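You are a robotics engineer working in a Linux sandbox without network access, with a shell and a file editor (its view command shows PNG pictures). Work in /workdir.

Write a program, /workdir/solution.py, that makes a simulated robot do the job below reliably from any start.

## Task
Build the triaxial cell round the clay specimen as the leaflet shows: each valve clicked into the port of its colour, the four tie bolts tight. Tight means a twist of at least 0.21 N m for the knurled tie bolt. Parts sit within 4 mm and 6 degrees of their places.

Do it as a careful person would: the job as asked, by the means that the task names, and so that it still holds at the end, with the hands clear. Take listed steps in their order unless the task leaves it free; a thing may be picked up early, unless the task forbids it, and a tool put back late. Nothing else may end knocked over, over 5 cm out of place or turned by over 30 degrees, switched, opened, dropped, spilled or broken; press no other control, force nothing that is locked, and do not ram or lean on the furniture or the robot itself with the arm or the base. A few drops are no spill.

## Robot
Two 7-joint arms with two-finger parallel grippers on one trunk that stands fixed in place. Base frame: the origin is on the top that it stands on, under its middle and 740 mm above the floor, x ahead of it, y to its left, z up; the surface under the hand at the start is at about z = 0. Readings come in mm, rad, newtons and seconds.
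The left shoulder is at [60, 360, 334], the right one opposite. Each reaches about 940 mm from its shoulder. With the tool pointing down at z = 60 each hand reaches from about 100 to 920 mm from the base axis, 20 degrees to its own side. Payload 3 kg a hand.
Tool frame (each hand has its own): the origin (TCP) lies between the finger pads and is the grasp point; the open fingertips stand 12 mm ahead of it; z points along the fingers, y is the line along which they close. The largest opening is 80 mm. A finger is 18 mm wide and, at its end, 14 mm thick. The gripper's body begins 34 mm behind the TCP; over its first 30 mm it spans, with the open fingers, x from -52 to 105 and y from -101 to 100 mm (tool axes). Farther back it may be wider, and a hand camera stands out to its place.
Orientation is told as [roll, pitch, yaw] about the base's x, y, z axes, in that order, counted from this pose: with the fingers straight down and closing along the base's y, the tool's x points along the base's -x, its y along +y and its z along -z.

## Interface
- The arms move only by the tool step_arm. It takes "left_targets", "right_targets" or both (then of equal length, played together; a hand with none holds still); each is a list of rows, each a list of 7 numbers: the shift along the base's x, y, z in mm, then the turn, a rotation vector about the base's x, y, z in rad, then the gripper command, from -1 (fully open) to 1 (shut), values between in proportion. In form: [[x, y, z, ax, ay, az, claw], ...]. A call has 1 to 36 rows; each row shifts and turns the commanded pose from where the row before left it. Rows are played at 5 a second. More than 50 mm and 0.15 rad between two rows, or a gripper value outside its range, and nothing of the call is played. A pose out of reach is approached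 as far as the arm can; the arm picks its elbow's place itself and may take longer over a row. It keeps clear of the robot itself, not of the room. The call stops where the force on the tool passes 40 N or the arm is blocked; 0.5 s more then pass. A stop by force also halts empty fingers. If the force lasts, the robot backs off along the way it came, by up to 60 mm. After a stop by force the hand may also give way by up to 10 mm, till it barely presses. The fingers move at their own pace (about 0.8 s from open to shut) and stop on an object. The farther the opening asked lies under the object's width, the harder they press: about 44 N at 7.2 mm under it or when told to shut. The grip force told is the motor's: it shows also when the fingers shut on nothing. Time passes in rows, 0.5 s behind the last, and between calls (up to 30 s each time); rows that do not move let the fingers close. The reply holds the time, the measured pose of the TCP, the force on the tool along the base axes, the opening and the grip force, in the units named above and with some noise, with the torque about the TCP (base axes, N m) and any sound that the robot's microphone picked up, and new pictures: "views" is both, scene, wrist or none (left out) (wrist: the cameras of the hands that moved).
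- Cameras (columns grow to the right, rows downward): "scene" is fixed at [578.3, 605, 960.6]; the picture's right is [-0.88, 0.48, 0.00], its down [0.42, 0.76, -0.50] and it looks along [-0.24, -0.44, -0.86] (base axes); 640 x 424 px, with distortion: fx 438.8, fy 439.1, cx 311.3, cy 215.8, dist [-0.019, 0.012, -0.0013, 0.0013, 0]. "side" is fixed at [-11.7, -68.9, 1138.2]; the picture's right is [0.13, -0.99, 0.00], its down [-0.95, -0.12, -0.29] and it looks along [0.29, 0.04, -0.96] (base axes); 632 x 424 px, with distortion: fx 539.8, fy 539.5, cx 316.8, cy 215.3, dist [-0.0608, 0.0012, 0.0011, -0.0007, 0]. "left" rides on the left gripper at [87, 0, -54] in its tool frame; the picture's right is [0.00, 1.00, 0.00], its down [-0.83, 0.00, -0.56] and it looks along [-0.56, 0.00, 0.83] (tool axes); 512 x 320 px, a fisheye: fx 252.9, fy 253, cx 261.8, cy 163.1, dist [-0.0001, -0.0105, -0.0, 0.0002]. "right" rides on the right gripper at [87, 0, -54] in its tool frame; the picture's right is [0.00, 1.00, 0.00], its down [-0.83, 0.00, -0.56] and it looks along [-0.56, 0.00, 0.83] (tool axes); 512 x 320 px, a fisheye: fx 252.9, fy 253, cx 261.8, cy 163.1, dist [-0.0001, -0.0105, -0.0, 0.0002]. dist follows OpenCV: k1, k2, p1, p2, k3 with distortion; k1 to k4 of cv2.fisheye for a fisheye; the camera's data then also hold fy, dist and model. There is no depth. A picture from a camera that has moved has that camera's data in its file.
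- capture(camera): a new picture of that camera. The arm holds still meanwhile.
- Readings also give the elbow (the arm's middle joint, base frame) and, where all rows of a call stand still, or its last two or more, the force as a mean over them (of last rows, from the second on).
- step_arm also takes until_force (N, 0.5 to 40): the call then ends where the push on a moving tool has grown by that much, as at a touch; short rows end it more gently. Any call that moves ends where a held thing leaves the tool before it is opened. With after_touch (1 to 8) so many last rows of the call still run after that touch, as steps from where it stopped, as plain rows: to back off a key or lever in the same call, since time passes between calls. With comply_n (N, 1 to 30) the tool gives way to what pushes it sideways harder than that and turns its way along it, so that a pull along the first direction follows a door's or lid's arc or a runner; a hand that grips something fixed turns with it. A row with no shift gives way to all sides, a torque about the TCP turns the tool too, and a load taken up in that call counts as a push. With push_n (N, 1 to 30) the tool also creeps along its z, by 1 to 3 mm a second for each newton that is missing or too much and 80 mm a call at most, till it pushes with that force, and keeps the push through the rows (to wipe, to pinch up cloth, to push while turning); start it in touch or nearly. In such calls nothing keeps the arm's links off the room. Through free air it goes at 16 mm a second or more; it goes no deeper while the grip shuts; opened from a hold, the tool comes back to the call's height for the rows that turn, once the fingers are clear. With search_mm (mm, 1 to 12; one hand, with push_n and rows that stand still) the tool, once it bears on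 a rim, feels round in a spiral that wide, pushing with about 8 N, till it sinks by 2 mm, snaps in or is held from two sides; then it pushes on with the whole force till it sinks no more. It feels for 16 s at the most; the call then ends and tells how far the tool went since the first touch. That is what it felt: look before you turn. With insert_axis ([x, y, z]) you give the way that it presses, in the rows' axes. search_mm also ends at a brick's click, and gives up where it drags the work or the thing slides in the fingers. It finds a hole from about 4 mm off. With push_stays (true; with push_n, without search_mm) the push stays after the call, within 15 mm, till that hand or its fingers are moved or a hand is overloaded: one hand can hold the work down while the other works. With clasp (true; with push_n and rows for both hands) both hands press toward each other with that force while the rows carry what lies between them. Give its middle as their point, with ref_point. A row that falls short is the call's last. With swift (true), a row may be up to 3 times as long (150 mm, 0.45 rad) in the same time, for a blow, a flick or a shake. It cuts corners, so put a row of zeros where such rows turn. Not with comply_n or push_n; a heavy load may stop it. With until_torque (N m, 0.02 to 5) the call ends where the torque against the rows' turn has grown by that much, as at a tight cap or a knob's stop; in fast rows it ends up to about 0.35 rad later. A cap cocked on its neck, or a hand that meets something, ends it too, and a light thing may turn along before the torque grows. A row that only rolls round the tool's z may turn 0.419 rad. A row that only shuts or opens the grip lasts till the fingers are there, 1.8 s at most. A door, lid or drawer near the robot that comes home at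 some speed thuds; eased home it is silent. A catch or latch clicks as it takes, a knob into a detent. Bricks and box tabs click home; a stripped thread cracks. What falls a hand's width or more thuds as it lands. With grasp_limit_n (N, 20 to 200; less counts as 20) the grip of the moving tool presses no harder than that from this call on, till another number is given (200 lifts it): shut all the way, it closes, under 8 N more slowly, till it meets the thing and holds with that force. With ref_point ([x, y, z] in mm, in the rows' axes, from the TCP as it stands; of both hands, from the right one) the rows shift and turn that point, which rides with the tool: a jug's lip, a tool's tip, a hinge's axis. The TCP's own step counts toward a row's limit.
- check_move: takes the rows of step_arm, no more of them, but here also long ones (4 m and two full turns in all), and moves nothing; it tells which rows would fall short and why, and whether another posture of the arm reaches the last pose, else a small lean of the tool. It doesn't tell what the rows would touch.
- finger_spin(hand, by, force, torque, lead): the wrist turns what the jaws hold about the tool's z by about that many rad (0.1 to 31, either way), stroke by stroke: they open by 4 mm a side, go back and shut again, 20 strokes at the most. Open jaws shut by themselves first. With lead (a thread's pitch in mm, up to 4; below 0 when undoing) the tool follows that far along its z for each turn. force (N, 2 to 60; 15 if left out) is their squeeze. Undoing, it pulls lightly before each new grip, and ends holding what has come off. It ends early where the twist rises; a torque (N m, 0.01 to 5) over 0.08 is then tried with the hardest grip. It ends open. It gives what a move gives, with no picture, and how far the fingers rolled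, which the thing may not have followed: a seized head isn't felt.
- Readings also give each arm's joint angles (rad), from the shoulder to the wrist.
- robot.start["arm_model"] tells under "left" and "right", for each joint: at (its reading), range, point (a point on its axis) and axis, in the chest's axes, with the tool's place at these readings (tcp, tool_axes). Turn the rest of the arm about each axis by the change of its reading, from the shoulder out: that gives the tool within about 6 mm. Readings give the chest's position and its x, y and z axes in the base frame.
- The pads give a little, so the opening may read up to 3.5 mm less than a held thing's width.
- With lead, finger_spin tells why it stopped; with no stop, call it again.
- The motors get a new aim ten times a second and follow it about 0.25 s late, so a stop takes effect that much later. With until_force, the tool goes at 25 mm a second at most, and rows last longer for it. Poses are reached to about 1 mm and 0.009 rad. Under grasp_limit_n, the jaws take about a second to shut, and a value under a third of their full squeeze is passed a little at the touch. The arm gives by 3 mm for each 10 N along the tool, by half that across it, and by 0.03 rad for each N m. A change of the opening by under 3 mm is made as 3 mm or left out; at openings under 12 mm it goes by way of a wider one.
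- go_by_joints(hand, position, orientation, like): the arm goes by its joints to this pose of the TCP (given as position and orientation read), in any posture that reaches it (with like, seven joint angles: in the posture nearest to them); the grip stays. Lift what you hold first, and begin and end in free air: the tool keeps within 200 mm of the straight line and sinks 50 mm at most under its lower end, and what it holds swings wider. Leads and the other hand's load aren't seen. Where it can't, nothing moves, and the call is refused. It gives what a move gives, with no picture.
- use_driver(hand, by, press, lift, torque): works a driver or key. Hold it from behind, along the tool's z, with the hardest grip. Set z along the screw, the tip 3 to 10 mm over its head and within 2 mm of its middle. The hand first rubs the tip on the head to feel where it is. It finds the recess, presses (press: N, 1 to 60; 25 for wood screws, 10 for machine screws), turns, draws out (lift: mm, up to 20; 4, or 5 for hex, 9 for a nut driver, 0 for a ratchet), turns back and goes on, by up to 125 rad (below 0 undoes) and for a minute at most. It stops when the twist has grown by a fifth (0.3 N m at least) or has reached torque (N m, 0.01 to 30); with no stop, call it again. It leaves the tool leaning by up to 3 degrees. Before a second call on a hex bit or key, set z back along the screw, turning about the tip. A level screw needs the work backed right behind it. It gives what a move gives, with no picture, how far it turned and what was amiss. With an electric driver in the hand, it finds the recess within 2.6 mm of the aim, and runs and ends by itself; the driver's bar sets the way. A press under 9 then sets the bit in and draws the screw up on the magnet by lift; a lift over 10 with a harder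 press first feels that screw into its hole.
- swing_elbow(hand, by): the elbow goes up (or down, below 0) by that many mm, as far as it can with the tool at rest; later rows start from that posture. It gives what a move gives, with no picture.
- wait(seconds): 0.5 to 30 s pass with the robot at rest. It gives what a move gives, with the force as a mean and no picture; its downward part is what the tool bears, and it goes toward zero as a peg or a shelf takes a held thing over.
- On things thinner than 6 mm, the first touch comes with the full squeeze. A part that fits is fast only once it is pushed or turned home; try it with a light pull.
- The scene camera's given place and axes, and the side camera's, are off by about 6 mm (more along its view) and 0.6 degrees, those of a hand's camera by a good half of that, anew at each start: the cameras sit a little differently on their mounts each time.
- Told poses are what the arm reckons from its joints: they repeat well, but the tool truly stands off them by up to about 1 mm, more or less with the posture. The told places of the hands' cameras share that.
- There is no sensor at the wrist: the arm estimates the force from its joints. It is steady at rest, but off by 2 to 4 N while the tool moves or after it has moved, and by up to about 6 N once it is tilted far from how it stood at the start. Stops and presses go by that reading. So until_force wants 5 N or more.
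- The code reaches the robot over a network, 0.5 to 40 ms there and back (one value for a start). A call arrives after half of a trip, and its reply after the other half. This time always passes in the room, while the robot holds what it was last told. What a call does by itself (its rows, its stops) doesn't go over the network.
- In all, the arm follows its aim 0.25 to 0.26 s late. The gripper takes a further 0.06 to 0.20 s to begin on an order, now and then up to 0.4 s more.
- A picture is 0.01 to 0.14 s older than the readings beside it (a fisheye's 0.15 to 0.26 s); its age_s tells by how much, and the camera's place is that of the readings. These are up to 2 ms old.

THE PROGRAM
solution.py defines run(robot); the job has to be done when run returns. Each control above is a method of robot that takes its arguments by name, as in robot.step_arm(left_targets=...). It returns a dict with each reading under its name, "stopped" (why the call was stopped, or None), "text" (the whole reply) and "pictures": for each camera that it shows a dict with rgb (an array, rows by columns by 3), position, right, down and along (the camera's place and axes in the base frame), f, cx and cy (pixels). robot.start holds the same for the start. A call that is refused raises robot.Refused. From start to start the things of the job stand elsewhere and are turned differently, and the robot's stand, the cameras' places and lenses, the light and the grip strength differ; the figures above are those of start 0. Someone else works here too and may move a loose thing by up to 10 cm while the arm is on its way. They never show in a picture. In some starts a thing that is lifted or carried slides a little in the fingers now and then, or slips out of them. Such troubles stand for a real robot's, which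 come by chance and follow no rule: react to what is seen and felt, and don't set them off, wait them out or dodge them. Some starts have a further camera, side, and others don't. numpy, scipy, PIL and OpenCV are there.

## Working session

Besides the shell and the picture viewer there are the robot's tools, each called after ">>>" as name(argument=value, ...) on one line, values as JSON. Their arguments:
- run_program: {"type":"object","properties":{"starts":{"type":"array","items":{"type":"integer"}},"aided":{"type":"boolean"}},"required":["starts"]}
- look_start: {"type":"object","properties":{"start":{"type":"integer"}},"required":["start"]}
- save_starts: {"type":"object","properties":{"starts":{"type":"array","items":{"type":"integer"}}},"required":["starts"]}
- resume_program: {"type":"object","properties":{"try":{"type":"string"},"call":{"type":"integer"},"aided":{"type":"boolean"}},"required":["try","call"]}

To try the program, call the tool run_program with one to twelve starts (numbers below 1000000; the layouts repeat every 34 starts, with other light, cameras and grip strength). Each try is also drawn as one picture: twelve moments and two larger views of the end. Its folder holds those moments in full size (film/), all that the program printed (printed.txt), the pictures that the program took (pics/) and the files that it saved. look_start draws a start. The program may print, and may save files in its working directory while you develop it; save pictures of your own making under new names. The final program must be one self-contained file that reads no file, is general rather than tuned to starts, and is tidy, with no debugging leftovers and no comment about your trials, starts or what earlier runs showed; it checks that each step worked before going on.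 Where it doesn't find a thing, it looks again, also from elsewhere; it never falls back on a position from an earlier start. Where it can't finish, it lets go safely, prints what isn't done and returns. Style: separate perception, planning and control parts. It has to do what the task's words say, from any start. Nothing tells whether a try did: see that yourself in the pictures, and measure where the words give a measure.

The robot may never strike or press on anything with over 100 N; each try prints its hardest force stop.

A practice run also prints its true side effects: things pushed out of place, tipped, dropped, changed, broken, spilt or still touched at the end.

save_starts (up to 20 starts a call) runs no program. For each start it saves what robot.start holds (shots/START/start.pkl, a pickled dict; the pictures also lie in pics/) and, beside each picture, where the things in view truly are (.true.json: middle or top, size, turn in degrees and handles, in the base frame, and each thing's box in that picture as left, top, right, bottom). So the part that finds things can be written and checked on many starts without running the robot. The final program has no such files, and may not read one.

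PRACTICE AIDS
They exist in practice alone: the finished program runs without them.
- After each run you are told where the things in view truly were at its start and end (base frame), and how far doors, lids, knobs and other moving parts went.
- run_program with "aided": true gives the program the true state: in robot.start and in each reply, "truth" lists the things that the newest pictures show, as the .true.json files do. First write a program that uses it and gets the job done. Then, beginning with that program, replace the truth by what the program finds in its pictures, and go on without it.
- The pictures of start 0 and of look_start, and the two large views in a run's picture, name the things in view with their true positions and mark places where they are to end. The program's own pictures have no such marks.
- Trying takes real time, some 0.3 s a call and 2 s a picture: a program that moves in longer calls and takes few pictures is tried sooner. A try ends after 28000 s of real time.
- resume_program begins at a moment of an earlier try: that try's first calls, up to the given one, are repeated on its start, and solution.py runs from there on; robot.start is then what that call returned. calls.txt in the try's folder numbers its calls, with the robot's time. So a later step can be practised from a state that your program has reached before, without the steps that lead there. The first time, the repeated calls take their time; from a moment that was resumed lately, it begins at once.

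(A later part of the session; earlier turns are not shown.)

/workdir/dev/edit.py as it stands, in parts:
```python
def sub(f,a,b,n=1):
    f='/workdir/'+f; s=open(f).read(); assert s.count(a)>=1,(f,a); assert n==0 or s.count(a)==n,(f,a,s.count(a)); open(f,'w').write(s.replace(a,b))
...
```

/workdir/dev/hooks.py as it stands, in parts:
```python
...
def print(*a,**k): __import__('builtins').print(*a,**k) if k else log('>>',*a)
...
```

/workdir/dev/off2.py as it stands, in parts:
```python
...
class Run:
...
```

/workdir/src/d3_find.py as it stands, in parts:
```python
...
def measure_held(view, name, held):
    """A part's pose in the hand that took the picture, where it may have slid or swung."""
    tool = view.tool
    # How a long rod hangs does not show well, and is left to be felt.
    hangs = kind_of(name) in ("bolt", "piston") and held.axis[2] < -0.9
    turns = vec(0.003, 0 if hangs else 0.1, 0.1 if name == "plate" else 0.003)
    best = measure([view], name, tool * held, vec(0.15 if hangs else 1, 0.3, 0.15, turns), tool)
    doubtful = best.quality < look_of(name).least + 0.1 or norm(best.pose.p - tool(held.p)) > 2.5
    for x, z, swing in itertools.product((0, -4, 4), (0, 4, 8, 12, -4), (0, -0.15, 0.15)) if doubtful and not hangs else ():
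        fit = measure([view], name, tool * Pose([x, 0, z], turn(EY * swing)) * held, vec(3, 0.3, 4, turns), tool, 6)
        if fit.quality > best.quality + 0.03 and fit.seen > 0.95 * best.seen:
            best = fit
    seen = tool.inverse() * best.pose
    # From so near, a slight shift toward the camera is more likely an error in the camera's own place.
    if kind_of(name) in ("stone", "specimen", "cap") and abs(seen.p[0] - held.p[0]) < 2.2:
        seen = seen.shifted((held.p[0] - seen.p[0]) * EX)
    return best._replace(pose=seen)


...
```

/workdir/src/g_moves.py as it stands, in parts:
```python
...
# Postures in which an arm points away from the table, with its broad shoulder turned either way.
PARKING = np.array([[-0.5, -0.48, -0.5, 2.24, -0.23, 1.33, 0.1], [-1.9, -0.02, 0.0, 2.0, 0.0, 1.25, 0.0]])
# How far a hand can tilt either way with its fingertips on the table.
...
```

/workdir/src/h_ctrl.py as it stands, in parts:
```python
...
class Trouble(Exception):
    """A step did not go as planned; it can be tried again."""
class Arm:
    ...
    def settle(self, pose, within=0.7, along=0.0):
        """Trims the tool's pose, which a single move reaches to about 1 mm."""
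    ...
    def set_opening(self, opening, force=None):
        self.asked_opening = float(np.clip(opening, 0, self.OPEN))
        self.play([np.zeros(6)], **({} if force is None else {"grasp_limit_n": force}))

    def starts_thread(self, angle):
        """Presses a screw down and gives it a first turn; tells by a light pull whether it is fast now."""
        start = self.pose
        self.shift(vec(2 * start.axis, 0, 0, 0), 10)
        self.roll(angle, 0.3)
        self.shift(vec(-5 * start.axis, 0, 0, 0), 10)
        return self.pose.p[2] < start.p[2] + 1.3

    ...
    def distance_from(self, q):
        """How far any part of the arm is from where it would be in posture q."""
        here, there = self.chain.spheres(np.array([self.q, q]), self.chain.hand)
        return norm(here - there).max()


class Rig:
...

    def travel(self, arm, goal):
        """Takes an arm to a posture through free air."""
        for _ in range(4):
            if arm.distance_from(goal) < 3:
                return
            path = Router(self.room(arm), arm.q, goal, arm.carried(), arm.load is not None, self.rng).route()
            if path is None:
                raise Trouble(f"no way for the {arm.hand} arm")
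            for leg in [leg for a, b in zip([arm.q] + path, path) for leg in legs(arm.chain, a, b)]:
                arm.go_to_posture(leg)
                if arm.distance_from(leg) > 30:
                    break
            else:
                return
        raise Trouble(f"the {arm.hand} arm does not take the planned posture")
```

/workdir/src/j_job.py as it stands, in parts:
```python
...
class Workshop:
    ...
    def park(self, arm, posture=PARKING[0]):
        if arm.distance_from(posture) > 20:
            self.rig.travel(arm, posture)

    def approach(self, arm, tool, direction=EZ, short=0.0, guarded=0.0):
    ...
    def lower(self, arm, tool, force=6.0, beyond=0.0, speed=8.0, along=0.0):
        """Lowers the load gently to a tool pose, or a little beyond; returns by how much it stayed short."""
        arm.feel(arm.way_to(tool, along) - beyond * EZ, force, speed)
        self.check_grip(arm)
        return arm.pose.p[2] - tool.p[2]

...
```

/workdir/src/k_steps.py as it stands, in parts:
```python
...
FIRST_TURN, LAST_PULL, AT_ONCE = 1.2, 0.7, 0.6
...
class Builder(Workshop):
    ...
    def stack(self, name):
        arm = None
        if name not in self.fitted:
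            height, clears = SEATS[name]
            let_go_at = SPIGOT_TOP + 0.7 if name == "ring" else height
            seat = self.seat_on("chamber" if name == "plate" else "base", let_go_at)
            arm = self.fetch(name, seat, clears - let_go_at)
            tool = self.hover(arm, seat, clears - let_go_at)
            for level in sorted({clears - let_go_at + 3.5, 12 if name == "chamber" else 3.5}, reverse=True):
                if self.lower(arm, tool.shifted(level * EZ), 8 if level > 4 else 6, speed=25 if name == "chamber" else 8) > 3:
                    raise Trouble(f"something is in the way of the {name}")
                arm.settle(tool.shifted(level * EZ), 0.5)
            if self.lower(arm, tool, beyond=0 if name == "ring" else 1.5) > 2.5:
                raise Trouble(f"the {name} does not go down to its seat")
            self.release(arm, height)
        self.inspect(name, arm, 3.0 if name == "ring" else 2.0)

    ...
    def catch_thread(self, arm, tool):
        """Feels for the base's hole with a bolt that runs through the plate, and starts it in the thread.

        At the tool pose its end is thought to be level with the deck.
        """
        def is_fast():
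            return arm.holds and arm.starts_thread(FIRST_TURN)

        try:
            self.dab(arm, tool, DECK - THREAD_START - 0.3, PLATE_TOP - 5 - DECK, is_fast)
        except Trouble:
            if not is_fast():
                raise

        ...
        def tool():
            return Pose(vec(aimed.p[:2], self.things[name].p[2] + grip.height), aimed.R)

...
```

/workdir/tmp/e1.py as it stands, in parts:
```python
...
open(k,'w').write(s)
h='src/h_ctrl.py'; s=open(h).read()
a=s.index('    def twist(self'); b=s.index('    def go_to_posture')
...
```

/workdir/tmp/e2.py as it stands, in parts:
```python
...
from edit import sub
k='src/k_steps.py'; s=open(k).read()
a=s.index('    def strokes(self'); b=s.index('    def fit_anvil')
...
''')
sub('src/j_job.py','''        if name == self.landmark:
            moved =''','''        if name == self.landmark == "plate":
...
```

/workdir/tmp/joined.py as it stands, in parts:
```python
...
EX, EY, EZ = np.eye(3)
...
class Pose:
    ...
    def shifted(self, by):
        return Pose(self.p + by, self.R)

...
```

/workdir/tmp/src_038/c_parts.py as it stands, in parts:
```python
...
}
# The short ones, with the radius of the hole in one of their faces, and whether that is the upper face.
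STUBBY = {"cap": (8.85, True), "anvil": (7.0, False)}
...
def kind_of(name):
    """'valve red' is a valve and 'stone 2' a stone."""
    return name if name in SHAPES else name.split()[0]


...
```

```bash
cd /workdir; cat dev/hooks.py tmp/x.py; cat dev/sum.sh dev/f.sh; cat dev/off2.py dev/offplan.py; ls; ls runs 2>/dev/null | tail -20
```

```text
# ---- development hooks (not part of the final file) ----
import pickle,time,re,traceback,sys
np.set_printoptions(precision=2,suppress=True,linewidth=170)
LOG=open('log.txt','w'); SHOTS=[]; G={}
def log(*a):
    print(f"[{G['rig'].reply.get('clock',0):6.1f}]" if 'rig' in G else '',*a,file=LOG,flush=True)
def print(*a,**k): __import__('builtins').print(*a,**k) if k else log('>>',*a)
_look=Rig.look
def _look2(s,arm):
    cap=s.robot.capture; box={}
    class P:
        def __getattr__(_,k): return getattr(real,k)
        def capture(_,**k): box['r']=cap(**k); return box['r']
    real=s.robot; s.robot=P()
    try: v=_look(s,arm)
    finally: s.robot=real
    r=box['r']; v.truth=r.get('truth'); v.index=len(SHOTS)
    SHOTS.append(dict(cam=arm.hand,tag=sys._getframe(1).f_code.co_name,pic=r['pictures'][arm.hand],truth=r.get('truth'),state={k:x for k,x in s.reply.items() if k not in('pictures','text','arm_model','truth')},
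       things={n:(p.p,p.R) for n,p in s.things.items()},loads={h:(a.load,a.held.p,a.held.R) for h,a in s.arms.items() if a.load},corr=(arm.eye.correction.p,arm.eye.correction.R),white=arm.eye.white,calibrated=arm.eye.calibrated))
    return v
Rig.look=_look2
_rinit=Rig.__init__
def _rinit2(s,robot): _rinit(s,robot); G['rig']=s
Rig.__init__=_rinit2
def dump(robot):
    pickle.dump(SHOTS,open('shots.pkl','wb')); pickle.dump({k:v for k,v in G.get('start',robot.start).items() if k!='pictures'},open('start.pkl','wb'))
    rig=G['rig']; pickle.dump(dict(things={n:(p.p,p.R) for n,p in rig.things.items()},eyes={h:(a.eye.correction.p,a.eye.correction.R,a.eye.white) for h,a in rig.arms.items()}),open('end.pkl','wb'))
_run=run
def run(robot):
    t=time.time()
    try: _run(robot)
    except (Exception,Budget): log(traceback.format_exc())
    try:
        T={}
        for cam in('scene','side','left','right'):
            try: r=robot.capture(camera=cam)
            except Exception: continue
            for x in r.get('truth') or []: T[x['name'],tuple(x['centre'])]=x
        pickle.dump(list(T.values()),open('truth_end.pkl','wb'))
    finally: log('real',round(time.time()-t),'cpu',round(time.process_time())); dump(robot)
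NAMES={'cell base':'base','porous stone':'stone','clay specimen':'specimen','specimen top cap':'cap','seal ring':'ring','clear chamber':'chamber','top plate':'plate','loading piston':'piston','piston anvil':'anvil','knurled tie bolt':'bolt',**{f'{c} valve':f'valve {c}' for c in COLOURS}}
def terr(n,pose,T):
    if not T: return ''
    k=n if n in NAMES.values() else kind_of(n)
    mid=vec(0,-24,22) if n=='base' else vec(0,0,23) if n=='plate' else vec(0,0,TURNED[kind_of(n)][-1][2]/2) if kind_of(n) in TURNED else vec(0,0,0)
    c=[(pose(mid)-t['centre'],t) for t in T if NAMES.get(t['name'])==k]
    if not c: return 'no truth'
    e,t=min(c,key=lambda x:norm(x[0]))
    return f"err {e.round(1)} tilt {np.degrees(angle_between(pose.axis,EZ)):.1f}/{t['tilt']}"+(f" yaw {np.degrees(wrap(pose.yaw-np.radians(t['yaw']),np.pi/2)):.1f}" if n in('base','plate') else '')
def extra(l):
    s=' | '.join(x for x in l['text'].split('\n') if x.strip() and not x.startswith(('head pan','left_','right_','chest','clock','left joints','right joints')))
    return re.sub(r'stops so far: [^|]*','',s).replace('stopped in row','@').replace("the force on the tool changed by as much as was asked; the commanded pose now lies on the row's line, as far along as the tool got",'touch')[:300]
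def state(a):
    l=a.rig.reply; h=a.hand
    return f"{h[0].upper()} p={l[h+'_position']} F={l[h+'_wrist_force']} Tz={l[h+'_ft_torque'][2]} w={l[h+'_width']} g={l[h+'_gripper_force']}"
_call=Arm.call
def _call2(s,control,**k):
    try: r=_call(s,control,**k)
    except Trouble as t: log('   refused',t); raise
    e=extra(r).strip(' |')
    if e or any(x in k for x in('until_force','until_torque','push_n','grasp_limit_n')): log('   ',control,{a:b for a,b in k.items() if not a.endswith('targets') and a not in('like','position','orientation','hand')},state(s),e)
    return r
Arm.call=_call2
def traced(cls,name,after=None):
    f=getattr(cls,name)
    def g(s,*a,**k):
        if not after: log('==',name,*[x for x in a if isinstance(x,(str,int,float))])
        r=f(s,*a,**k)
        if after: log('  ',name,after(s,r,*a,**k))
        return r
    g.title=name; setattr(cls,name,g)
_measure=measure
def measure(views,name,guess,*a,**k):
    r=_measure(views,name,guess,*a,**k); who=sys._getframe(1).f_code.co_name
    if who not in('find','calibrate','measure_held','measure_around'): log('   measure',who,name,f'#{views[0].index} q{r.quality:.2f} n{r.seen} moved',(r.pose.p-guess.p).round(1),terr(name,r.pose,views[0].truth))
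    return r
_ma=measure_around
def measure_around(views,name,guess):
    r=_ma(views,name,guess)
    if len(views)<12: log('   around',name,f'#{views[0].index} q{r.quality:.2f} n{r.seen} moved',(r.pose.p-guess.p).round(1),terr(name,r.pose,views[0].truth))
    return r
_mh=measure_held
def measure_held(view,name,held):
    r=_mh(view,name,held); log('   held',name,f'#{view.index} q{r.quality:.2f} n{r.seen} moved',held.twist_to(r.pose)*vec(1,1,1,57,57,57),terr(name,view.tool*r.pose,view.truth),'before',terr(name,view.tool*held,view.truth)); return r
_find=find
def find(views,name,*a,**k):
    r=_find(views,name,*a,**k)
    if len(views)<12 or r is None: log('   find',name,r and r.p,r and terr(name,r,views[0].truth))
    return r
traced(Workshop,'calibrate',lambda s,f,arm:f"{arm.hand} q{f.quality:.2f} {f.pose.p} {np.degrees(f.pose.yaw):.2f} {arm.eye.correction.p} {np.degrees(rotvec_of(arm.eye.correction.R))}")
# snapshots for resuming
SNAPS=[]
def freeze(x):
    if isinstance(x,Pose): return ('Pose',x.p,x.R)
    if isinstance(x,Arm): return x.hand
    if isinstance(x,(Grip,WayOut)): return (type(x).__name__,*map(freeze,x))
    if isinstance(x,dict): return {k:freeze(v) for k,v in x.items()}
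    if isinstance(x,list): return [freeze(v) for v in x]
    return x
def thaw(x):
    if isinstance(x,tuple) and x and isinstance(x[0],str): return globals()[x[0]](*map(thaw,x[1:]))
    if isinstance(x,dict): return {k:thaw(v) for k,v in x.items()}
    if isinstance(x,list): return [thaw(v) for v in x]
    return x
def snapshot(j,title):
    SNAPS.append(freeze(dict(clock=j.rig.reply.get('clock',0),title=title,things=j.things,job={k:v for k,v in vars(j).items() if k not in('rig','things','arms')},
      arms={a.hand:dict(arm={k:v for k,v in vars(a).items() if k not in('rig','robot','chain','eye','hand')},eye=dict(vars(a.eye),mounts=a.eye.mounts[-3:])) for a in j.arms})))
    pickle.dump(SNAPS,open('snaps.pkl','wb'))
def restore(j,s):
    s=thaw(s); j.things.update(s['things']); vars(j).update(s['job']); j.able=j.arms
    for a in j.arms: vars(a).update(s['arms'][a.hand]['arm']); vars(a.eye).update(s['arms'][a.hand]['eye'])
_persist=Builder.persist
def _persist2(j,step,*a,**k):
    snapshot(j,' '.join([getattr(step,'title',step.__name__),*map(str,a)]))
    try: return _persist(j,step,*a,**k)
    except Trouble: raise
    except Exception: log(traceback.format_exc()); raise
Builder.persist=_persist2
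class Resumed:
    def __init__(s,robot,d):
        s._r=robot; s.start={**pickle.load(open(d+'/start.pkl','rb')),**robot.start,'pictures':{}}
    def __getattr__(s,k): return getattr(s._r,k)
def resume(pattern,clock,first,prepare=None):
    global _run
    import glob
    d=sorted(glob.glob('/workdir/runs/'+pattern))[-1]
    def go(robot):
        j=Builder(Resumed(robot,d)); G['start']=j.rig.robot.start
        if prepare: prepare(j,d)
        else: restore(j,[s for s in pickle.load(open(d+'/snaps.pkl','rb')) if abs(s['clock']-clock)<0.06][-1])
        if callable(first): return first(j)
        steps=j.steps(); steps=steps[[t for t,_ in steps].index(first):]
        for t,s in steps: s()
        log('all done'); j.stand_back()
    _run=go
class Budget(BaseException): pass
LIMIT=dict(clock=2900,real=5400); T0=time.time()
_call3=Arm.call
def _call4(s,control,**k):
    if s.rig.reply.get('clock',0)>LIMIT['clock'] or time.time()-T0>LIMIT['real']: raise Budget('out of budget')
    return _call3(s,control,**k)
Arm.call=_call4
# watch the stack and the base
W={}
_call5=Arm.call
def _call6(s,control,**k):
    r=_call5(s,control,**k); T=r.get('truth') or []
    b=[t for t in T if t['name']=='cell base']; c=[t for t in T if t['name']=='specimen top cap' and 138<t['centre'][2]<148]
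    if b and c:
        b,c=b[0],c[0]; y=np.radians(b['yaw']); ax=np.array(b['centre'][:2])+24*np.array([-np.sin(y),np.cos(y)])
        now=dict(cap=np.array(c['centre'][:2])-ax,yaw=c['yaw']-b['yaw'],base=ax,byaw=b['yaw'],tilt=(b['tilt'],c['tilt']),t=r['clock'])
        if not W or norm(now['cap']-W['cap'])>1.45 or abs((now['yaw']-W['yaw']+180)%360-180)>2.5 or norm(ax-W['base'])>1.45 or abs(now['byaw']-W['byaw'])>1.5 or now['tilt']!=W['tilt']:
            rows=k.get(s.hand+'_targets'); log('!! stack',{a:np.round(x,1).tolist() for a,x in now.items() if a!='t'},'last seen',W.get('seen'),control,rows and np.sum(rows,0)[:6].round(2),'by',' < '.join(f.name for f in traceback.extract_stack()[::-1][1:9] if f.name not in('g','play','shift')),state(s)); W.update(now)
        W['seen']=r['clock']
    return r
Arm.call=_call6
traced(Workshop,'calibrate',lambda s,f,arm:f"{arm.hand} q{f.quality:.2f} {f.pose.p} {np.degrees(f.pose.yaw):.2f} {arm.eye.correction.p} {np.degrees(rotvec_of(arm.eye.correction.R))}")
traced(Workshop,'reach_for',lambda s,r,n,f,a: f"{n} {f.__name__} {r[1].hand} cost {r[1].cost:.1f} own {r[1].option.cost:.1f} park {r[1].parked[0]} able {[a.hand for a in s.able]}")
traced(Workshop,'laying_plan',lambda s,p,a: f"{p.hand} cost {p.cost:.1f} at {p.option.way[0].p}")
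for n in('fit_valve','set_aside','stack','hand_over','insert_bolt','run_down','draw_tight','fit_piston','fit_anvil','seek','recover','shove'): traced(Builder,n)
traced(Builder,'draw_tight',lambda s,r,*a,**k:f'angle {r:.2f} z {s.things[a[0]].p[2]:.1f} '+str([(t['centre'],t['yaw']) for t in s.rig.reply.get('truth') or [] if t['name'].startswith('knur')]))
traced(Builder,'lower',lambda s,r,arm,tool,*a,**k:f'short {r:.1f} end off {(arm.pose(arm.held.p)-tool(arm.held.p)).round(1)} end {arm.pose(arm.held.p).round(1)}')
traced(Builder,'dab',lambda s,r,*a,**k:f'in at {r}')
traced(Arm,'starts_thread',lambda s,r,*a:f'{r} {state(s)}')
traced(Arm,'wind',lambda a,r,*x:f'{r[0]:.2f} {r[1]} '+str([(t['centre'][2],t['yaw']) for t in a.rig.reply.get('truth') or [] if t['name'].startswith('knur')]))
traced(Builder,'press',lambda s,r,arm,tool,*a:f'{r} {state(arm)} short {arm.pose.p[2]-tool.p[2]:.1f}')
traced(Builder,'inspect',lambda s,r,n,view,*a:f'{n} ok')
traced(Builder,'gauge',lambda s,r,arm,*a:f'{r:.1f} held {arm.held.p}')
#!/bin/bash
for d in /workdir/runs/$1_start${2:-*}; do echo "--- $(basename $d) $(grep -E '\] real' $d/log.txt)"; grep -E '>> |Error|Budget' $d/log.txt | sed 's/; the commanded pose.*//; s/Trouble: //; s/ >> / /' | cut -c1-${W:-130} | head -${N:-14}; done
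#!/bin/bash
# usage: f.sh run from to [width]
grep -v "grasp_limit\|best_for_either [lrN]\|measure refit" /workdir/runs/$1/log.txt | awk -F'[][]' -v a=$2 -v b=$3 '$2>=a && $2<=b' | sed 's/step_arm //; s/until_force/uf/; s/  */ /g' | cut -c1-${4:-170}
from off import *
def P(t): return Pose(*t)
class Run:
    def __init__(s,pat):
        s.d=d=sorted(glob.glob('/workdir/runs/'+pat))[-1]
        s.S=pickle.load(open(d+'/shots.pkl','rb')); s.st=pickle.load(open(d+'/start.pkl','rb')); e=pickle.load(open(d+'/end.pkl','rb'))
        s.things={n:P(t) for n,t in e['things'].items()}
        s.chains={h:Chain(s.st,h) for h in('left','right')}; s.eyes={h:Eye() for h in s.chains}
        for x in s.S: s.eyes[x['cam']].note(s.tool(x),x['pic'])
        for h,y in s.eyes.items(): y.correction=P(e['eyes'][h][:2]); y.white=e['eyes'][h][2]; y.calibrated=True
        s.fixed=MAST+robot_solids(s.chains['left'])+robot_solids(s.chains['right'])
    def tool(s,x,h=None):
        z=x['state']; h=h or x['cam']; return Pose(z[h+'_position'],Rotation.from_euler('xyz',z[h+'_orientation']).as_matrix()@TOOL_DOWN)
    def view(s,i):
        x=s.S[i]; h=x['cam']; z=x['state']; v=View(x['pic'],s.eyes[h],z[h+'_width'],arm_spheres(s.chains,z,h)).behind(s.fixed)
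        v.truth=x['truth']; v.things={n:P(t) for n,t in x['things'].items()}; v.loads={h:(l[0],Pose(l[1],l[2])) for h,l in x['loads'].items()}; v.hand=h; v.i=i; return v
    def truth(s,idx):
        T={}
        for i in idx:
            for t in s.S[i]['truth'] or []: T[(t['name'],tuple(t['centre']))]=t
        return list(T.values())
from off2 import *
class FakeRobot:
    class Refused(Exception): pass
    def __init__(s,r):
        s.start=dict(r.st); s.start['pictures']={h:next(x['pic'] for x in r.S if x['cam']==h) for h in r.chains}
def shop(r,things=None):
    j=Builder(FakeRobot(r)); j.things.update(things or r.things)
    for a in j.arms:
        a.eye=r.eyes[a.hand]
    j.parked={h:PARKING[0] for h in r.chains}; j.best_for_either=lambda o,n:j.best_plan(j.arms,o,[n])
    return j
def blockers(j,arm,tool,opening,without=()):
    car=arm.carried(opening,False); c=tool(car[:,:3]); out={}
    S={n:solids_of({n:p}) for n,p in j.things.items() if n not in without}; S['mast']=MAST; S['feet']=robot_solids(j.arms[0].chain)+robot_solids(j.arms[1].chain)
    for n,ss in S.items():
        g=np.min([s.distance(c)-car[:,3] for s in ss],0); k=g.argmin()
        if g[k]<8: out[n]=(round(g[k],1),car[k,:3].round().tolist())
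    return out
def topview(j,size=1.0):
    im=np.full((int(760*size),int(1400*size),3),230,np.uint8)
    f=lambda P:(np.c_[700-P[:,1],700-P[:,0]]*size).astype(np.int32)
    S=[(n,s) for n,p in j.things.items() for s in solids_of({n:p})]+[('',s) for s in MAST[:2]+robot_solids(j.arms[0].chain)+robot_solids(j.arms[1].chain)]
    for n,s in S:
        P=np.vstack([s.pose(c*s.half+circle(s.rounding,0,16)) for c in itertools.product((1,-1),repeat=3)])
        col={'valve red':(0,0,255),'valve blue':(255,0,0),'valve green':(0,160,0),'valve yellow':(0,190,220)}.get(n,(60,60,60))
        if n=='leaflet': P=j.things[n](grid((0,180),(-212,212),0))
        cv2.polylines(im,[cv2.convexHull(f(P))],True,col,1,cv2.LINE_AA)
    return im
if __name__=='__main__':
    import sys
    r=Run(sys.argv[1]); j=shop(r,r.view(28).things)
    for n in VALVES:
        o=grasps(n,j.things[n]); p=j.best_for_either(o,[n],28); print(n,p and (p.hand,round(p.cost,1)),blockers(j,j.arms[0],o[0].way[0],28,[n]))
    cv2.imwrite('/workdir/tmp/sheet.jpg',topview(j,0.8))
__pycache__
build.sh
dev
pics
runs
shots
solution.py
src
start0
tmp
046_start24
047_start24
048_start24
049_start24
050_start24
051_start24
052_start24
053_start24
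054_start24
055_start24
056_start24
057_start1
057_start11
057_start13
057_start2
057_start3
057_start5
057_start6
057_start8
058_start24
```

```bash
cd /workdir; cat src/d1_view.py; cat dev/t_fit.py dev/t_pist.py
```

```text
# ============================================================================
# Perception: pictures
# ============================================================================

FAR_OFF = 1e4


def told_camera(picture):
    axes = np.array([picture["right"], picture["down"], picture["along"]], float).T
    return Pose(picture["position"], Rotation.from_matrix(axes).as_matrix())


def ramp(value, start, end):
    return np.clip((value - start) / (end - start), 0, 1)


# Ranges of hue, saturation and brightness, with the table taken as plain grey of brightness 1.
PAINTS = {
    "red": ((-10, 13), (0.35, 2), (0.2, 9)),
    "brown": ((17, 27), (0.42, 2), (0.15, 9)),
    "wood": ((29, 37), (0.28, 0.62), (0.3, 9)),
    "yellow": ((41, 56), (0.35, 2), (0.25, 9)),
    "green": ((110, 155), (0.28, 2), (0.2, 9)),
    "blue": ((208, 232), (0.4, 2), (0.2, 9)),
    "cream": ((35, 68), (0.09, 0.24), (0.9, 9)),
    "paper": ((30, 90), (0.08, 0.3), (0.45, 9)),
    "dark": ((-400, 400), (-1, 0.3), (-1, 0.62)),
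    "grey": ((-400, 400), (-1, 0.12), (0.65, 9)),
}


def gripper_blocks(opening):
    """The parts of a gripper that its own camera sees, as x, y, z ranges in the tool frame."""
    blocks = [((-54, 23), vec(y, y + 26), (-60, -32)) for y in range(-104, 104, 26)]
    for side in (1, -1):
        inner = opening / 2
        blocks.append(((-10, 11), side * vec(inner - 1.5, inner + 16), (-14, 14.5)))
        blocks.append(((-12, 12.5), side * vec(inner + 2, inner + 22), (-22, -4)))
        blocks.append(((-13, 13.5), side * vec(inner + 4, inner + 30), (-34, -14)))
    return blocks


class View:
    """A picture from a hand's fisheye camera, with the camera's place."""

    def __init__(self, picture, eye, opening, robot_spheres):
        self.eye, self.told = eye, told_camera(picture)
        self.focus, self.centre = vec(picture["f"], picture["fy"]), vec(picture["cx"], picture["cy"])
        self.lens = vec(np.array(picture["dist"])[::-1], 1)
        self.rgb = picture["rgb"]
        self.layers = {}
        self.depth = self._free_depth(opening, robot_spheres)
        self.clear = self.depth == FAR_OFF

    @property
    def camera(self):
        return self.told * self.eye.correction

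    @property
    def tool(self):
        return self.told * self.eye.mount.inverse()

    def pixels(self, points, camera=None):
        camera = camera or self.camera
        local = (points - camera.p) @ camera.R
        radius = np.hypot(local[..., 0], local[..., 1]) + 1e-9
        angle = np.arctan2(radius, local[..., 2])
        bent = angle * np.polyval(self.lens, np.minimum(angle, 1.4) ** 2)
        return self.centre + self.focus * local[..., :2] * (bent / radius)[..., None]

    def _free_depth(self, opening, robot_spheres):
        """How far each pixel sees before it meets the robot; the lens's black corners see nothing."""
        depth, camera = np.full(self.rgb.shape[:2], FAR_OFF, np.float32), self.camera
        outlines = []
        for *centre, radius in robot_spheres:
            towards = centre - camera.p
            if angle_between(towards, camera.axis) < 1.5:
                outlines.append((norm(towards), centre + circle(1.1 * radius)[:, :2] @ np.array(across(unit(towards)))))
        for block in np.sort(gripper_blocks(opening)) + vec(-1, 1) * (0 if self.eye.calibrated else 5):
            outlines.append((0.0, self.tool(list(itertools.product(*block)))))
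        for distance, outline in sorted(outlines, key=lambda o: -o[0]):
            cv2.fillConvexPoly(depth, cv2.convexHull(self.pixels(outline).round().astype(np.int32)), float(distance))
        rows, columns = np.indices(depth.shape)
        depth[np.hypot(columns - self.centre[0], rows - self.centre[1]) > 1.03 * self.focus[0]] = 0
        depth[[0, 1, -2, -1]] = depth[:, [0, 1, -2, -1]] = 0
        return depth

    def rays(self, pixels):
        """Unit vectors from the camera through the pixels."""
        flat = (pixels - self.centre) / self.focus
        angles = np.linspace(0, 1.4, 100)
        angle = np.interp(norm(flat), angles * np.polyval(self.lens, angles ** 2), angles)[..., None]
        return np.concatenate([unit(flat) * np.sin(angle), np.cos(angle)], -1) @ self.camera.R.T

    def behind(self, solids):
        """The same view, knowing that these solids hide a part of it."""
        rows, columns = self.clear.shape
        rays = self.rays(np.dstack(np.meshgrid(np.arange(0.5, columns, 2), np.arange(0.5, rows, 2))))
        depth, eye = np.full(rays.shape[:2], FAR_OFF, np.float32), self.camera.p
        for solid in solids:
            size, towards = norm(solid.half + solid.rounding * vec(1, 0, 0)) + 3, solid.pose.p - eye
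            near = rays @ towards > np.sqrt(max(towards @ towards - size ** 2, 0)) - size * (norm(towards) < size)
            depth[near] = np.minimum(depth[near], solid.first_hit(eye, rays[near], 1.5))
        view = copy.copy(self)
        view.depth = np.minimum(self.depth, cv2.resize(depth, (columns, rows), interpolation=cv2.INTER_NEAREST))
        return view

    def sample(self, image, pixels, how=cv2.INTER_LINEAR):
        """The image's values at an array (..., 2) of pixels."""
        flat = pixels.reshape(-1, 2).astype(np.float32)
        width = 1024
        padded = np.zeros((-(-len(flat) // width) * width or width, 2), np.float32)
        padded[:len(flat)] = flat
        values = cv2.remap(image, padded.reshape(-1, width, 2), None, how)
        return values.reshape(len(padded), -1)[:len(flat)].reshape(pixels.shape[:-1] + image.shape[2:])

    def sees(self, points, pixels=None):
        pixels = self.pixels(points) if pixels is None else pixels
        return self.sample(self.depth, pixels, cv2.INTER_NEAREST) > np.maximum(norm(points - self.camera.p) - 5, 0)

    def mm_per_pixel(self, point):
        return norm(point - self.camera.p) / self.focus[0]

    def table_colour(self):
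        """The colour that most of the picture has."""
        return np.median(self.rgb[self.clear], axis=0)

    def layer(self, name):
        """The picture balanced to a grey table, or a measure taken of that."""
        if name not in self.layers:
            self.layers[name] = self._make_layer(name).astype(np.float32)
        return self.layers[name]

    def _make_layer(self, name):
        if name == "balanced":
            image = self.rgb / self.eye.white
            grey = self.clear & (np.ptp(image, axis=-1) < 0.12 * image.max(-1))
            return image / np.percentile(image[grey] if grey.any() else image, 60)
        if name == "contrast":
            red, green, blue = np.moveaxis(np.sqrt(self.layer("balanced") + 0.05), -1, 0)
            return cv2.GaussianBlur(np.dstack([(red + green + blue) / 1.5, 1.5 * (red - green), red + green - 2 * blue]), None, 0.7)
        if name == "grain":
            dx, dy = (cv2.Sobel(self.layer("contrast"), -1, *order, scale=1 / 8) for order in ((1, 0), (0, 1)))
            tensor = cv2.GaussianBlur(np.dstack([dot(dx, dx) - dot(dy, dy), 2 * dot(dx, dy), dot(dx, dx) + dot(dy, dy)]), None, 0.8)
            return tensor[..., :2] / (tensor[..., 2:] + 0.025 ** 2)
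        if name == "edgy":
            return norm(self.layer("grain"))
        if name == "hsv":
            return cv2.cvtColor(cv2.GaussianBlur(self.layer("balanced"), None, 0.7), cv2.COLOR_RGB2HSV)
        hue, saturation, value = np.moveaxis(self.layer("hsv"), -1, 0)
        measures = ((hue + 60) % 360 - 60, saturation, value)
        match = 1.0
        for measure, (low, high), soft in zip(measures, PAINTS[name], (4, 0.07, 0.15)):
            match = match * ramp(measure, low - soft, low) * ramp(measure, high + soft, high)
        return match


class Eye:
    """A hand's camera: where it is said to sit on the tool, and how far off that is."""

    def __init__(self):
        self.mounts = []
        self.correction, self.calibrated = Pose(), False
        self.white = np.ones(3)

    def note(self, tool, picture):
        self.mounts.append(tool.inverse() * told_camera(picture))
        turns = Rotation.from_matrix([m.R for m in self.mounts])
        self.mount = Pose(np.mean([m.p for m in self.mounts], 0), turns.mean().as_matrix())


from offplan import *
import sys,time
L={k:{n:Pose(*t) for n,t in T.items()} for k,T in pickle.load(open('/workdir/tmp/layouts.pkl','rb')).items()}
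r=Run('038_start4'); j=shop(r)
def built(T,base):
    j.things.clear(); j.things.update({n:p for n,p in T.items() if n not in VALVES+list(SEATS)+BOLTS}); j.things['base']=base
    for n,p in zip(VALVES,PORTS): j.things[n]=Pose.flat(vec(base(p)[:2],12),0)
    for n,(h,_) in SEATS.items(): j.things[n]=Pose.flat(vec(base.p[:2],h),base.yaw)
    for n,p in zip(BOLTS,BOLT_HOLES): j.things[n]=Pose.flat(vec(base(p)[:2],19),0)
    j.fitted=VALVES+list(SEATS)
def costs():
    out=[]
    held=Pose.tool([0,0,184]).inverse()
    for name in BOLTS:
        seat,depth=j.bolt_seat(name),PLATE_TOP-THREAD_START+6
        c=[j.setting_plan(a,name,held,seat,depth) for a in j.arms]
        w=j.best_plan(j.arms,winding_options(j.head_of(name),(4.4,3.2,2.0,1.2)),[name])
        out.append('/'.join(f'{p.cost:.0f}' if p else '-' for p in c)+(f' w{w.cost:.0f}' if w else ' wNONE'))
    return out
if __name__=='__main__':
  for k in sorted(L):
    b=L[k]['base']; 
    if norm(b.p[:2]-(60,360*np.sign(b.p[1])))>330 and b.p[0]>230: continue
    built(L[k],b); print(k,b.p.round(),round(np.degrees(b.yaw)),costs(),flush=True)
  print(sorted((int(T['base'].p[0]),int(T['base'].p[1])) for T in L.values()))
from off2 import *
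for pat,idx in(('057_start5',[114,115,116]),('038_start24',[107,108,109])):
    r=Run(pat); V=[r.view(i) for i in idx]; T=V[0].things
    V=[v.behind(solids_of(T,['piston'])) for v in V]
    tr=[t for t in r.truth(idx) if 'loading' in t['name']][0]; print(pat,tr['centre'],tr['tilt'],[v.camera.p.round() for v in V])
    for h in T['bolt rack'](RACK_HOLES):
        g=LOOKS['piston'].rests[0].pose.shifted(h)
        f=measure(V,'piston',g); s=search(V,LOOKS['piston'].rests[0],h,10,1)[0]
        print(h.round(),f'q{f.quality:.2f} n{f.seen}',(f.pose.p-g.p).round(1),f'score {s[0]:.2f}',(s[1].p-g.p).round(1))
    for rest,c,e in hiding_places('piston',T,vec(tr['centre'][:2],0),190):
        for s,p in search(V,rest,c,e,2):
            f=measure(V,'piston',p); print('  ',p.p.round(),p.axis.round(1),f'score {s:.2f} q{f.quality:.2f} n{f.seen}')
```

```bash
cd /workdir; cp -r src tmp/src_058; cat tmp/r.py | head -40; cat dev/edit.py dev/t_park.py dev/t_lay.py dev/t_slips.py; sed -n 1,145p src/b_geom.py | grep -E "^def |^class |    def "
```

```text
LIMIT['clock']=4000
def _go(j):
    arm=j.arms[0]; arm.load='bolt 3'; arm.grip=GRIPS['bolt']; arm.asked_opening=0.0; j.things.pop('bolt 3',None)
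    S=pickle.load(open('/workdir/runs/046_start24/shots.pkl','rb')); l=S[18]['loads']['left']; arm.held=Pose(vec(0.43,0.09,184.31),l[2])
    R=j.arms[1]
    j.go(R,[standing(0,Pose.tool([330,-200,270],1.57))])
    def base():
        v=j.rig.look(R); SHOTS.pop(); f=_ma([j.of(v,'base')],'base',st['b']); st['b']=f.pose
        c=[t['centre'][:2] for t in v.truth if t['name']=='specimen top cap']+[t['centre'][:2] for t in v.truth if t['name']=='cell base']
        st['cap']=np.array(c[0])-c[-1]; st['q']=f.quality
        return f.pose(BOLT_HOLES[2])[:2]
    st=dict(b=j.things['base']); b0=base(); log('EXP base',b0,st['q'],st['cap'])
    rng=np.random.default_rng(2); yaw0=arm.pose.yaw+np.pi; b=b0
    for k in range(64):
        hole=vec(vec(281.0,184.4)+b-b0,DECK); above=vec(vec(281.2,183.8)+b-b0,174)
        r=(0.6,1.2,1.8,2.4)[k%4]; off=r*heading(rng.uniform(0,6.28)); force=(200,20)[k//4%2]; arm.set_opening(0,force)
        tool=aligned(Pose.tool(hole,yaw0+rng.uniform(-0.7,0.3)),arm.held,hole+off,unit(above-hole-off))
        arm.glide(tool.shifted(7*EZ),20); arm.settle(tool.shifted(5*EZ),0.3)
        stop=arm.shift(vec(arm.way_to(tool.shifted(-4.2*EZ),150),0,0,0),8,until_force=6); end=arm.pose(arm.held.p)-hole; F=arm.force
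        b1=base(); cap1=st['cap']; text=[stop or '']
        z=arm.pose.p[2]; text.append(arm.shift(vec(0,0,-2,0,0,0),10) or ''); z2=arm.pose.p[2]; text.append(arm.roll(1.2,0.3) or ''); text.append(arm.shift(vec(0,0,5,0,0,0),10) or ''); fast=arm.pose.p[2]<z+1.3
        b2=base(); sp=[(re.search(r'limit at (\d+)',t) or [0,'t' if t else '-'])[1] for t in text]
        log(f'EXP g{arm.reading("gripper_force"):.0f} off{off[:2].round(1)} end{end.round(1)} pressed{z2-z:.1f} F{F.round()} {"/".join(sp)} fast={fast} base{(b1-b).round(1)}{(b2-b1).round(1)} cap{st["cap"]} q{st["q"]:.2f}'); b=b2
        if not fast: arm.glide(arm.pose.shifted(4*EZ),20); continue
        hole=vec(vec(281.0,184.4)+b-b0,DECK); above=vec(vec(281.2,183.8)+b-b0,174)
        arm.shift(vec(0,0,-3,0,0,0),10)
        arm.set_opening(38); arm.glide(Pose.tool(vec(above[:2],203),arm.pose.yaw+np.pi),20); arm.settle(Pose.tool(vec(above[:2],203),arm.pose.yaw+np.pi),0.4)
        arm.set_opening(0,200); arm.held=arm.pose.inverse()*Pose(vec(hole[:2],19.1),turn_onto(EZ,unit(above-hole)))
        z=arm.pose.p[2]; arm.shift(vec(0,0,1,0,0,0),10); arm.roll(-1.9,0.3); arm.shift(vec(0,0,4,0,0,0),10)
        if arm.pose.p[2]<z+2: arm.roll(-0.8,0.3)
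        if arm.pose.p[2]<z+2: log('EXP stuck'); break
        b=base()
resume('046_start24',980.6,_go)
def sub(f,a,b,n=1):
    f='/workdir/'+f; s=open(f).read(); assert s.count(a)>=1,(f,a); assert n==0 or s.count(a)==n,(f,a,s.count(a)); open(f,'w').write(s.replace(a,b))
def cut(f,a,b,new):
    f='/workdir/'+f; s=open(f).read(); i=s.index(a); k=s.index(b,i); open(f,'w').write(s[:i]+new+s[k:])
from offplan import *
r=Run('038_start4'); j=shop(r)
ch=j.arms[0].chain
print(ch.low,ch.high)
for q in [*PARKING,[-1.9,0.1,0,1.7,0,1.35,0],[-1.9,0.1,0,2.0,0,1.35,0],[-1.9,0.0,0,1.9,0,1.3,0],[-2.3,0.0,0,1.9,0,1.3,0],[-1.9,0.2,0,1.75,0,1.2,0]]:
    q=np.array(q); S=ch.spheres(q,ch.hand); print(q,ch.pose(q).p.round(),ch.pose(q).axis.round(2),'elbow',S[np.flatnonzero(ch.link_of==3)[1]].round(),S.min(0).round(),S.max(0).round())
from t_near4 import *
L={k:{n:Pose(*t) for n,t in T.items()} for k,T in pickle.load(open('/workdir/tmp/layouts.pkl','rb')).items()}
def why(k,n,f,top=4):
    j.things.clear(); j.things.update(L[k]); O=f(n,j.things[n]); arm=j.arms[0]; res=[]
    room=j.rig.room(arm,[n],j.parked['right'])
    for o in O:
        car=arm.carried(o.note.opening,False); p,R=between(o.way,4); e=ease(room.tool_gaps(p,R,car),car[:,3]).min(); res.append(e)
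    res=np.array(res); print(k,n,j.things[n].p,len(O),(res>3).sum())
    for i in np.argsort(-res)[:top]:
        t=O[i].way[-2]; print('   ',round(res[i],1),t.p,'yaw',np.degrees(bearing(t.R[:,1])-np.pi/2).round(),'tilt',np.arcsin(t.R[2,0]).round(2),'lean',np.arcsin(t.R[2,1]).round(2),{a:(float(b[0]),b[1]) for a,b in blockers(j,arm,t,O[i].note.opening,[n]).items()},[[round(float(p.cost),1) for p in j.plans(a,[O[i]],[n],O[i].note.opening,other_q=j.parked[j.rig.other(a).hand])] for a in j.arms])
if __name__=='__main__':
    ims=[]
    for k in(4,7,0,12,25,10):
        j.things.clear(); j.things.update(L[k]); im=topview(j,0.8)[100:,150:-100].copy(); cv2.putText(im,str(k),(10,30),0,1,(0,0,0)); ims.append(cv2.resize(im,None,fx=0.8,fy=0.8))
    cv2.imwrite('/workdir/tmp/sheet.jpg',np.vstack([np.hstack(ims[i:i+2]) for i in(0,2,4)]))
def diagnose(arm,t,opening,without,top=3):
    room=j.rig.room(arm,without,j.parked[j.rig.other(arm).hand]); ch=arm.chain; car=arm.carried(opening,False); radii=vec(ch.links[:,3],car[:,3]); link=vec(ch.link_of,np.full(len(car),7))
    _,Q=ch.postures(t.p[None],t.R[None])
    if not len(Q): return 'no posture'
    sl=ch.slack(Q); g=room.arm_gaps(Q,car)[0]; e=g*np.interp(radii,[5,12,25,45],[3.5,1.5,1.3,0.6]); out=[]
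    for i in np.argsort(-np.minimum(e.min(1),(sl-0.04)*200))[:top]:
        k=e[i].argmin(); c=ch.spheres(Q[i],car)[k]
        out.append(f"sl{sl[i]:.2f} e{e[i,k]:.0f} link{link[k]:.0f} r{radii[k]:.0f} at{c.round()} q{Q[i].round(1)}")
    return out
import re,glob,sys,numpy as np
np.set_printoptions(precision=0,suppress=True)
for d in sorted(sum([glob.glob('/workdir/runs/'+p) for p in sys.argv[1:]],[])):
    pick=None;name=None;out=[]
    for l in open(d+'/log.txt'):
        t=re.match(r'\[ *([\d.]+)\]',l)
        if not t: continue
        m=re.search(r'== (?:fit_valve|stack|insert_bolt|fit_piston|fit_anvil) (.*)',l)
        if m: name=m[1]
        m=re.search(r"grasp_limit_n.* p=(\[.*?\])",l)
        if m: pick=(float(t[1]),np.array(eval(m[1])))
        m=re.search(r'(step_arm|go_by_joints) .* p=(\[.*?\]).*left the tool',l)
        if m and pick: v=np.array(eval(m[2]))-pick[1]; out.append(f"{name}@{float(t[1]):.0f}+{float(t[1])-pick[0]:.1f}s {m[1][0]} d{np.hypot(*v[:2]):.0f} z{v[2]:.0f}")
    if out: print(d[14:],' | '.join(out))
def vec(*values):
def unit(v):
def dot(a, b):
def norm(v):
def wrap(angle, period=2 * np.pi):
def turn(rotvec):
def rotvec_of(matrix):
def heading(angle):
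def bearing(v):
def across(axis):
def angle_between(a, b):
def turn_onto(a, b):
class Pose:
    def __init__(self, p=(0, 0, 0), R=np.eye(3)):
    def flat(p, yaw=0.0):
    def tool(p, yaw=0.0, tilt=0.0):
    def __mul__(self, other):
    def __call__(self, points):
    def inverse(self):
    def shifted(self, by):
    def nudged(self, twist):
    def twist_to(self, other):
    def axis(self):
    def yaw(self):
def circle(radius, z=0.0, count=12):
class Solid(namedtuple("Solid", "pose half rounding")):
    def block(x, y, z):
    def cylinder(radius, bottom, top):
    def at(self, pose):
    def distance(self, points):
    def first_hit(self, eye, rays, grown=0.0):
```

```bash
cd /workdir; cat > tmp/e.py <<'EOF'
import sys; sys.path.insert(0,'/workdir/dev')
from edit import *
sub('src/g_moves.py','[-1.9, -0.02, 0.0, 2.0, 0.0, 1.25, 0.0]','[-1.9, -0.16, 0.0, 2.05, 0.0, 1.25, 0.0]')
sub('src/j_job.py','''        if arm.distance_from(posture) > 20:
            self.rig.travel(arm, posture)
''','''        self.rig.travel(arm, posture, roughly=20)
''')
sub('src/h_ctrl.py','''    def travel(self, arm, goal):
        """Takes an arm to a posture through free air."""
        for _ in range(4):
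            if arm.distance_from(goal) < 3:
                return
''','''    def travel(self, arm, goal, roughly=3.0):
        """Takes an arm to a posture through free air."""
        for tries in range(1, 5):
            if arm.distance_from(goal) < roughly * tries:
                return
''')
sub('src/k_steps.py','''            for level in sorted({clears - let_go_at + 3.5, 12 if name == "chamber" else 3.5}, reverse=True):
                if self.lower(arm, tool.shifted(level * EZ), 8 if level > 4 else 6, speed=25 if name == "chamber" else 8) > 3:
                    raise Trouble(f"something is in the way of the {name}")
                arm.settle(tool.shifted(level * EZ), 0.5)
            if self.lower(arm, tool, beyond=0 if name == "ring" else 1.5) > 2.5:
                raise Trouble(f"the {name} does not go down to its seat")
''','''            # A part that only has to stand on a face may have slid in the fingers, and then touches it early.
            early = 8.0 if kind_of(name) in FACE_TO_FACE else 2.5
            for level in sorted({clears - let_go_at + 3.5, 12 if name == "chamber" else 3.5}, reverse=True):
                short = self.lower(arm, tool.shifted(level * EZ), 8 if level > 4 else 6, speed=25 if name == "chamber" else 8)
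                if short > max(early - level, 3):
                    raise Trouble(f"something is in the way of the {name}")
                arm.settle(tool.shifted((level + max(short, 0)) * EZ), 0.5)
            if self.lower(arm, tool, beyond=0 if name == "ring" else 1.5) > early:
                raise Trouble(f"the {name} does not go down to its seat")
''')
sub('src/c_parts.py','''# The short ones,''','''FACE_TO_FACE = ("stone", "specimen", "cap")
# The short ones,''')
sub('src/d3_find.py','''if kind_of(name) in ("stone", "specimen", "cap") and abs''','''if kind_of(name) in FACE_TO_FACE and abs''')
sub('src/k_steps.py','''        At the tool pose its end is thought to be level with the deck.
        """
        def is_fast():
            return arm.holds and arm.starts_thread(FIRST_TURN)

''','''        At the tool pose its end is thought to be level with the deck.  The grip is light, so that
        the bolt can give when the thread draws it in.
        """
        def is_fast():
            return arm.holds and arm.starts_thread(FIRST_TURN)

        arm.set_opening(0, 20)
''')
EOF
python3 tmp/e.py; ./build.sh; cd dev; (time python3 t_fit.py) 2>&1 | tail -22; grep -n "chamber" ../runs/057_start2/log.txt | head -20 | cut -c1-200
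```

```text
2705 solution.py
4 [238. 148.   0.] -97 ['-/1 w3', '1/1 w3', '2/1 w3', '2/1 w3']
6 [271. 111.   0.] 88 ['0/1 w2', '2/1 w4', '1/1 w3', '1/1 w3']
[(237, 147), (238, 40), (270, 110), (285, 40), (332, -127), (338, 36), (354, 38), (374, -140), (392, -61), (392, 26), (402, 206), (405, 152), (431, 164)]

real	0m13.013s
user	0m12.805s
sys	0m0.340s
216:[ 870.4] == stack chamber
217:[ 884.2]    around chamber #89 q0.75 n606 moved [-0.4 -0.9  0. ] err [-0.4 -0.1  0. ] tilt 0.0/0
218:[ 884.2]    reach_for chamber grasps left cost 0.8 own 0.0 park -0.5 able ['left', 'right']
224:[ 895.0] == seek chamber
225:[ 910.5]    find chamber None None
226:[ 956.7]    find chamber None None
227:[1012.2]    find chamber None None
228:[1012.2] >> Trouble: the chamber is not to be found.
230:[1020.8] == seek chamber
231:[1040.4]    find chamber None None
232:[1084.6]    find chamber None None
233:[1140.3]    find chamber None None
234:[1140.3] >> Trouble: the chamber is not to be found.
236:[1148.5] == seek chamber
237:[1168.2]    find chamber None None
238:[1209.8]    find chamber None None
239:[1262.0]    find chamber None None
240:[1262.0] >> Trouble: the chamber is not to be found.
242:[1269.8] == seek chamber
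243:[1290.0]    find chamber None None
```

```bash
cd /workdir/dev; sed -n 219,223p ../runs/057_start2/log.txt | cut -c1-260; cat sheet.py | head -40; python3 - <<'EOF'
from off2 import *
r=Run('057_start2')
for i in range(89,105):
    t=[t for t in r.S[i]['truth'] or [] if 'chamber' in t['name']]
    print(i,r.S[i]['cam'],r.S[i]['tag'],r.tool(r.S[i]).p.round(),t and (t[0]['centre'],t[0]['tilt'],t[0]['yaw']))
EOF
```

```text
[ 887.4]     step_arm {'until_force': 9} L p=[469.6, 264.8, 134.6] F=[1.0, -0.8, 2.1] Tz=0.14 w=22.9 g=0.0 
[ 890.0]     step_arm {'grasp_limit_n': 200} L p=[468.7, 264.8, 134.4] F=[0.6, 0.3, 2.8] Tz=0.05 w=7.1 g=38.2 
[ 891.3]     step_arm {} L p=[468.4, 264.8, 200.2] F=[0.3, -0.7, 0.3] Tz=0.03 w=0.0 g=29.7 @ 5 (left hand): the held thing left the tool; the commanded pose is now the measured one
[ 891.3] >> Trouble: the left hand was stopped: stopped in row 5 (left hand): the held thing left the tool; the commanded pose is now the measured one.
[ 891.3] == recover
import sys,pickle,numpy as np,cv2,glob
def lastrun(pat='*'): return sorted(glob.glob('/workdir/runs/'+pat))[-1]
def sheet(ims,cols=3,path='/workdir/tmp/sheet.jpg',sc=1.0,tags=None):
    out=[]
    H=max(i.shape[0] for i in ims); W=max(i.shape[1] for i in ims)
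    for k,im in enumerate(ims):
        b=np.zeros((H,W,3),np.uint8); b[:im.shape[0],:im.shape[1]]=im if im.ndim==3 else im[...,None]
        b=cv2.resize(b,None,fx=sc,fy=sc,interpolation=cv2.INTER_CUBIC if sc>1 else cv2.INTER_AREA)
        if tags: cv2.putText(b,str(tags[k]),(4,16),0,0.55,(0,255,255),1,cv2.LINE_AA)
        out.append(b)
    while len(out)%cols: out.append(np.zeros_like(out[0]))
    cv2.imwrite(path,np.vstack([np.hstack(out[i:i+cols]) for i in range(0,len(out),cols)]),[1,92])
if __name__=='__main__':
    S=pickle.load(open(lastrun(sys.argv[1])+'/shots.pkl','rb'))
    idx=eval(sys.argv[2]) if len(sys.argv)>2 else range(len(S))
    sheet([S[i]['pic']['rgb'][:,:,::-1] for i in idx],int(sys.argv[3]) if len(sys.argv)>3 else 3,sc=float(sys.argv[4]) if len(sys.argv)>4 else 1,tags=[f"{i} {S[i]['tag']}" for i in idx])
def planeview(p,c,ex,ey,half,sc=5,grid=10):
    from geo import project
    g=np.arange(-half,half,1/sc); U,V=np.meshgrid(g,-g)
    P=np.asarray(c,float)+U[...,None]*np.asarray(ex,float)+V[...,None]*np.asarray(ey,float); uv=project(p,P).astype(np.float32)
    im=cv2.remap(np.ascontiguousarray(p['rgb'][:,:,::-1]),uv[...,0],uv[...,1],cv2.INTER_CUBIC)
    if grid:
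        for a in np.arange(-(half//grid)*grid,half,grid):
            for b in np.arange(-(half//grid)*grid,half,grid):
                cv2.circle(im,(int(round((a+half)*sc)),int(round((half-b)*sc))),2 if (a==0 or b==0) else 1,(255,0,255),-1)
    return im
def circles(p,c,spec,sc=4,half=70,axis=(0,0,1)):
    from geo import project
    axis=np.array(axis,float); e1=np.cross(axis,[0.3,0.2,0.1] if abs(axis[2])>.9 else [0,0,1]); e1/=np.linalg.norm(e1); e2=np.cross(axis,e1)
    u0=project(p,np.array(c,float)+axis*np.mean([z for r,z in spec]))
    M=np.array([[sc,0,sc*(half-u0[0])],[0,sc,sc*(half-u0[1])]])
    im=cv2.warpAffine(np.ascontiguousarray(p['rgb'][:,:,::-1]),M,(2*half*sc,2*half*sc),flags=cv2.INTER_CUBIC)
    t=np.linspace(0,2*np.pi,48,endpoint=False)
    for r,z in spec:
        for u in project(p,np.array(c,float)+axis*z+r*(np.cos(t)[:,None]*e1+np.sin(t)[:,None]*e2)):
            q=M@[*u,1]; cv2.circle(im,(int(q[0]*16),int(q[1]*16)),14,(255,0,255),-1,cv2.LINE_AA,4)
    return im
89 left reach_for [469. 266. 209.] ([428.0, 276.0, 70.0], 0, -2.0)
90 left view_from [418. 276. 267.] ([515.0, 518.0, 46.0], 90, 93.0)
91 left view_from [451. 275. 217.] ([515.0, 518.0, 46.0], 90, 93.0)
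92 left view_from [430. 284. 216.] ([515.0, 518.0, 46.0], 90, 93.0)
93 left survey [512.  60. 337.] ([515.0, 518.0, 46.0], 90, 93.0)
94 left survey [172. 110. 336.] ([515.0, 518.0, 46.0], 90, 93.0)
95 left survey [292. 260. 337.] ([515.0, 518.0, 46.0], 90, 93.0)
96 left survey [522. 290. 337.] ([515.0, 518.0, 46.0], 90, 93.0)
97 left survey [522. 540. 337.] ([515.0, 518.0, 46.0], 90, 93.0)
98 left survey [273. 550. 336.] ([515.0, 518.0, 46.0], 90, 93.0)
99 right survey [ 273. -550.  338.] ([515.0, 518.0, 46.0], 90, 93.0)
100 right survey [ 523. -540.  338.] ([515.0, 518.0, 46.0], 90, 93.0)
101 right survey [ 523. -291.  337.] ([515.0, 518.0, 46.0], 90, 93.0)
102 right survey [ 293. -260.  337.] ([515.0, 518.0, 46.0], 90, 93.0)
103 right survey [ 173. -110.  338.] ([515.0, 518.0, 46.0], 90, 93.0)
104 right survey [513. -60. 338.] ([515.0, 518.0, 46.0], 90, 93.0)
```

```bash
cd /workdir/dev; python3 sheet.py 057_start2 "[89,90,96,97]" 2 1.2
```

```text
(no output)
```

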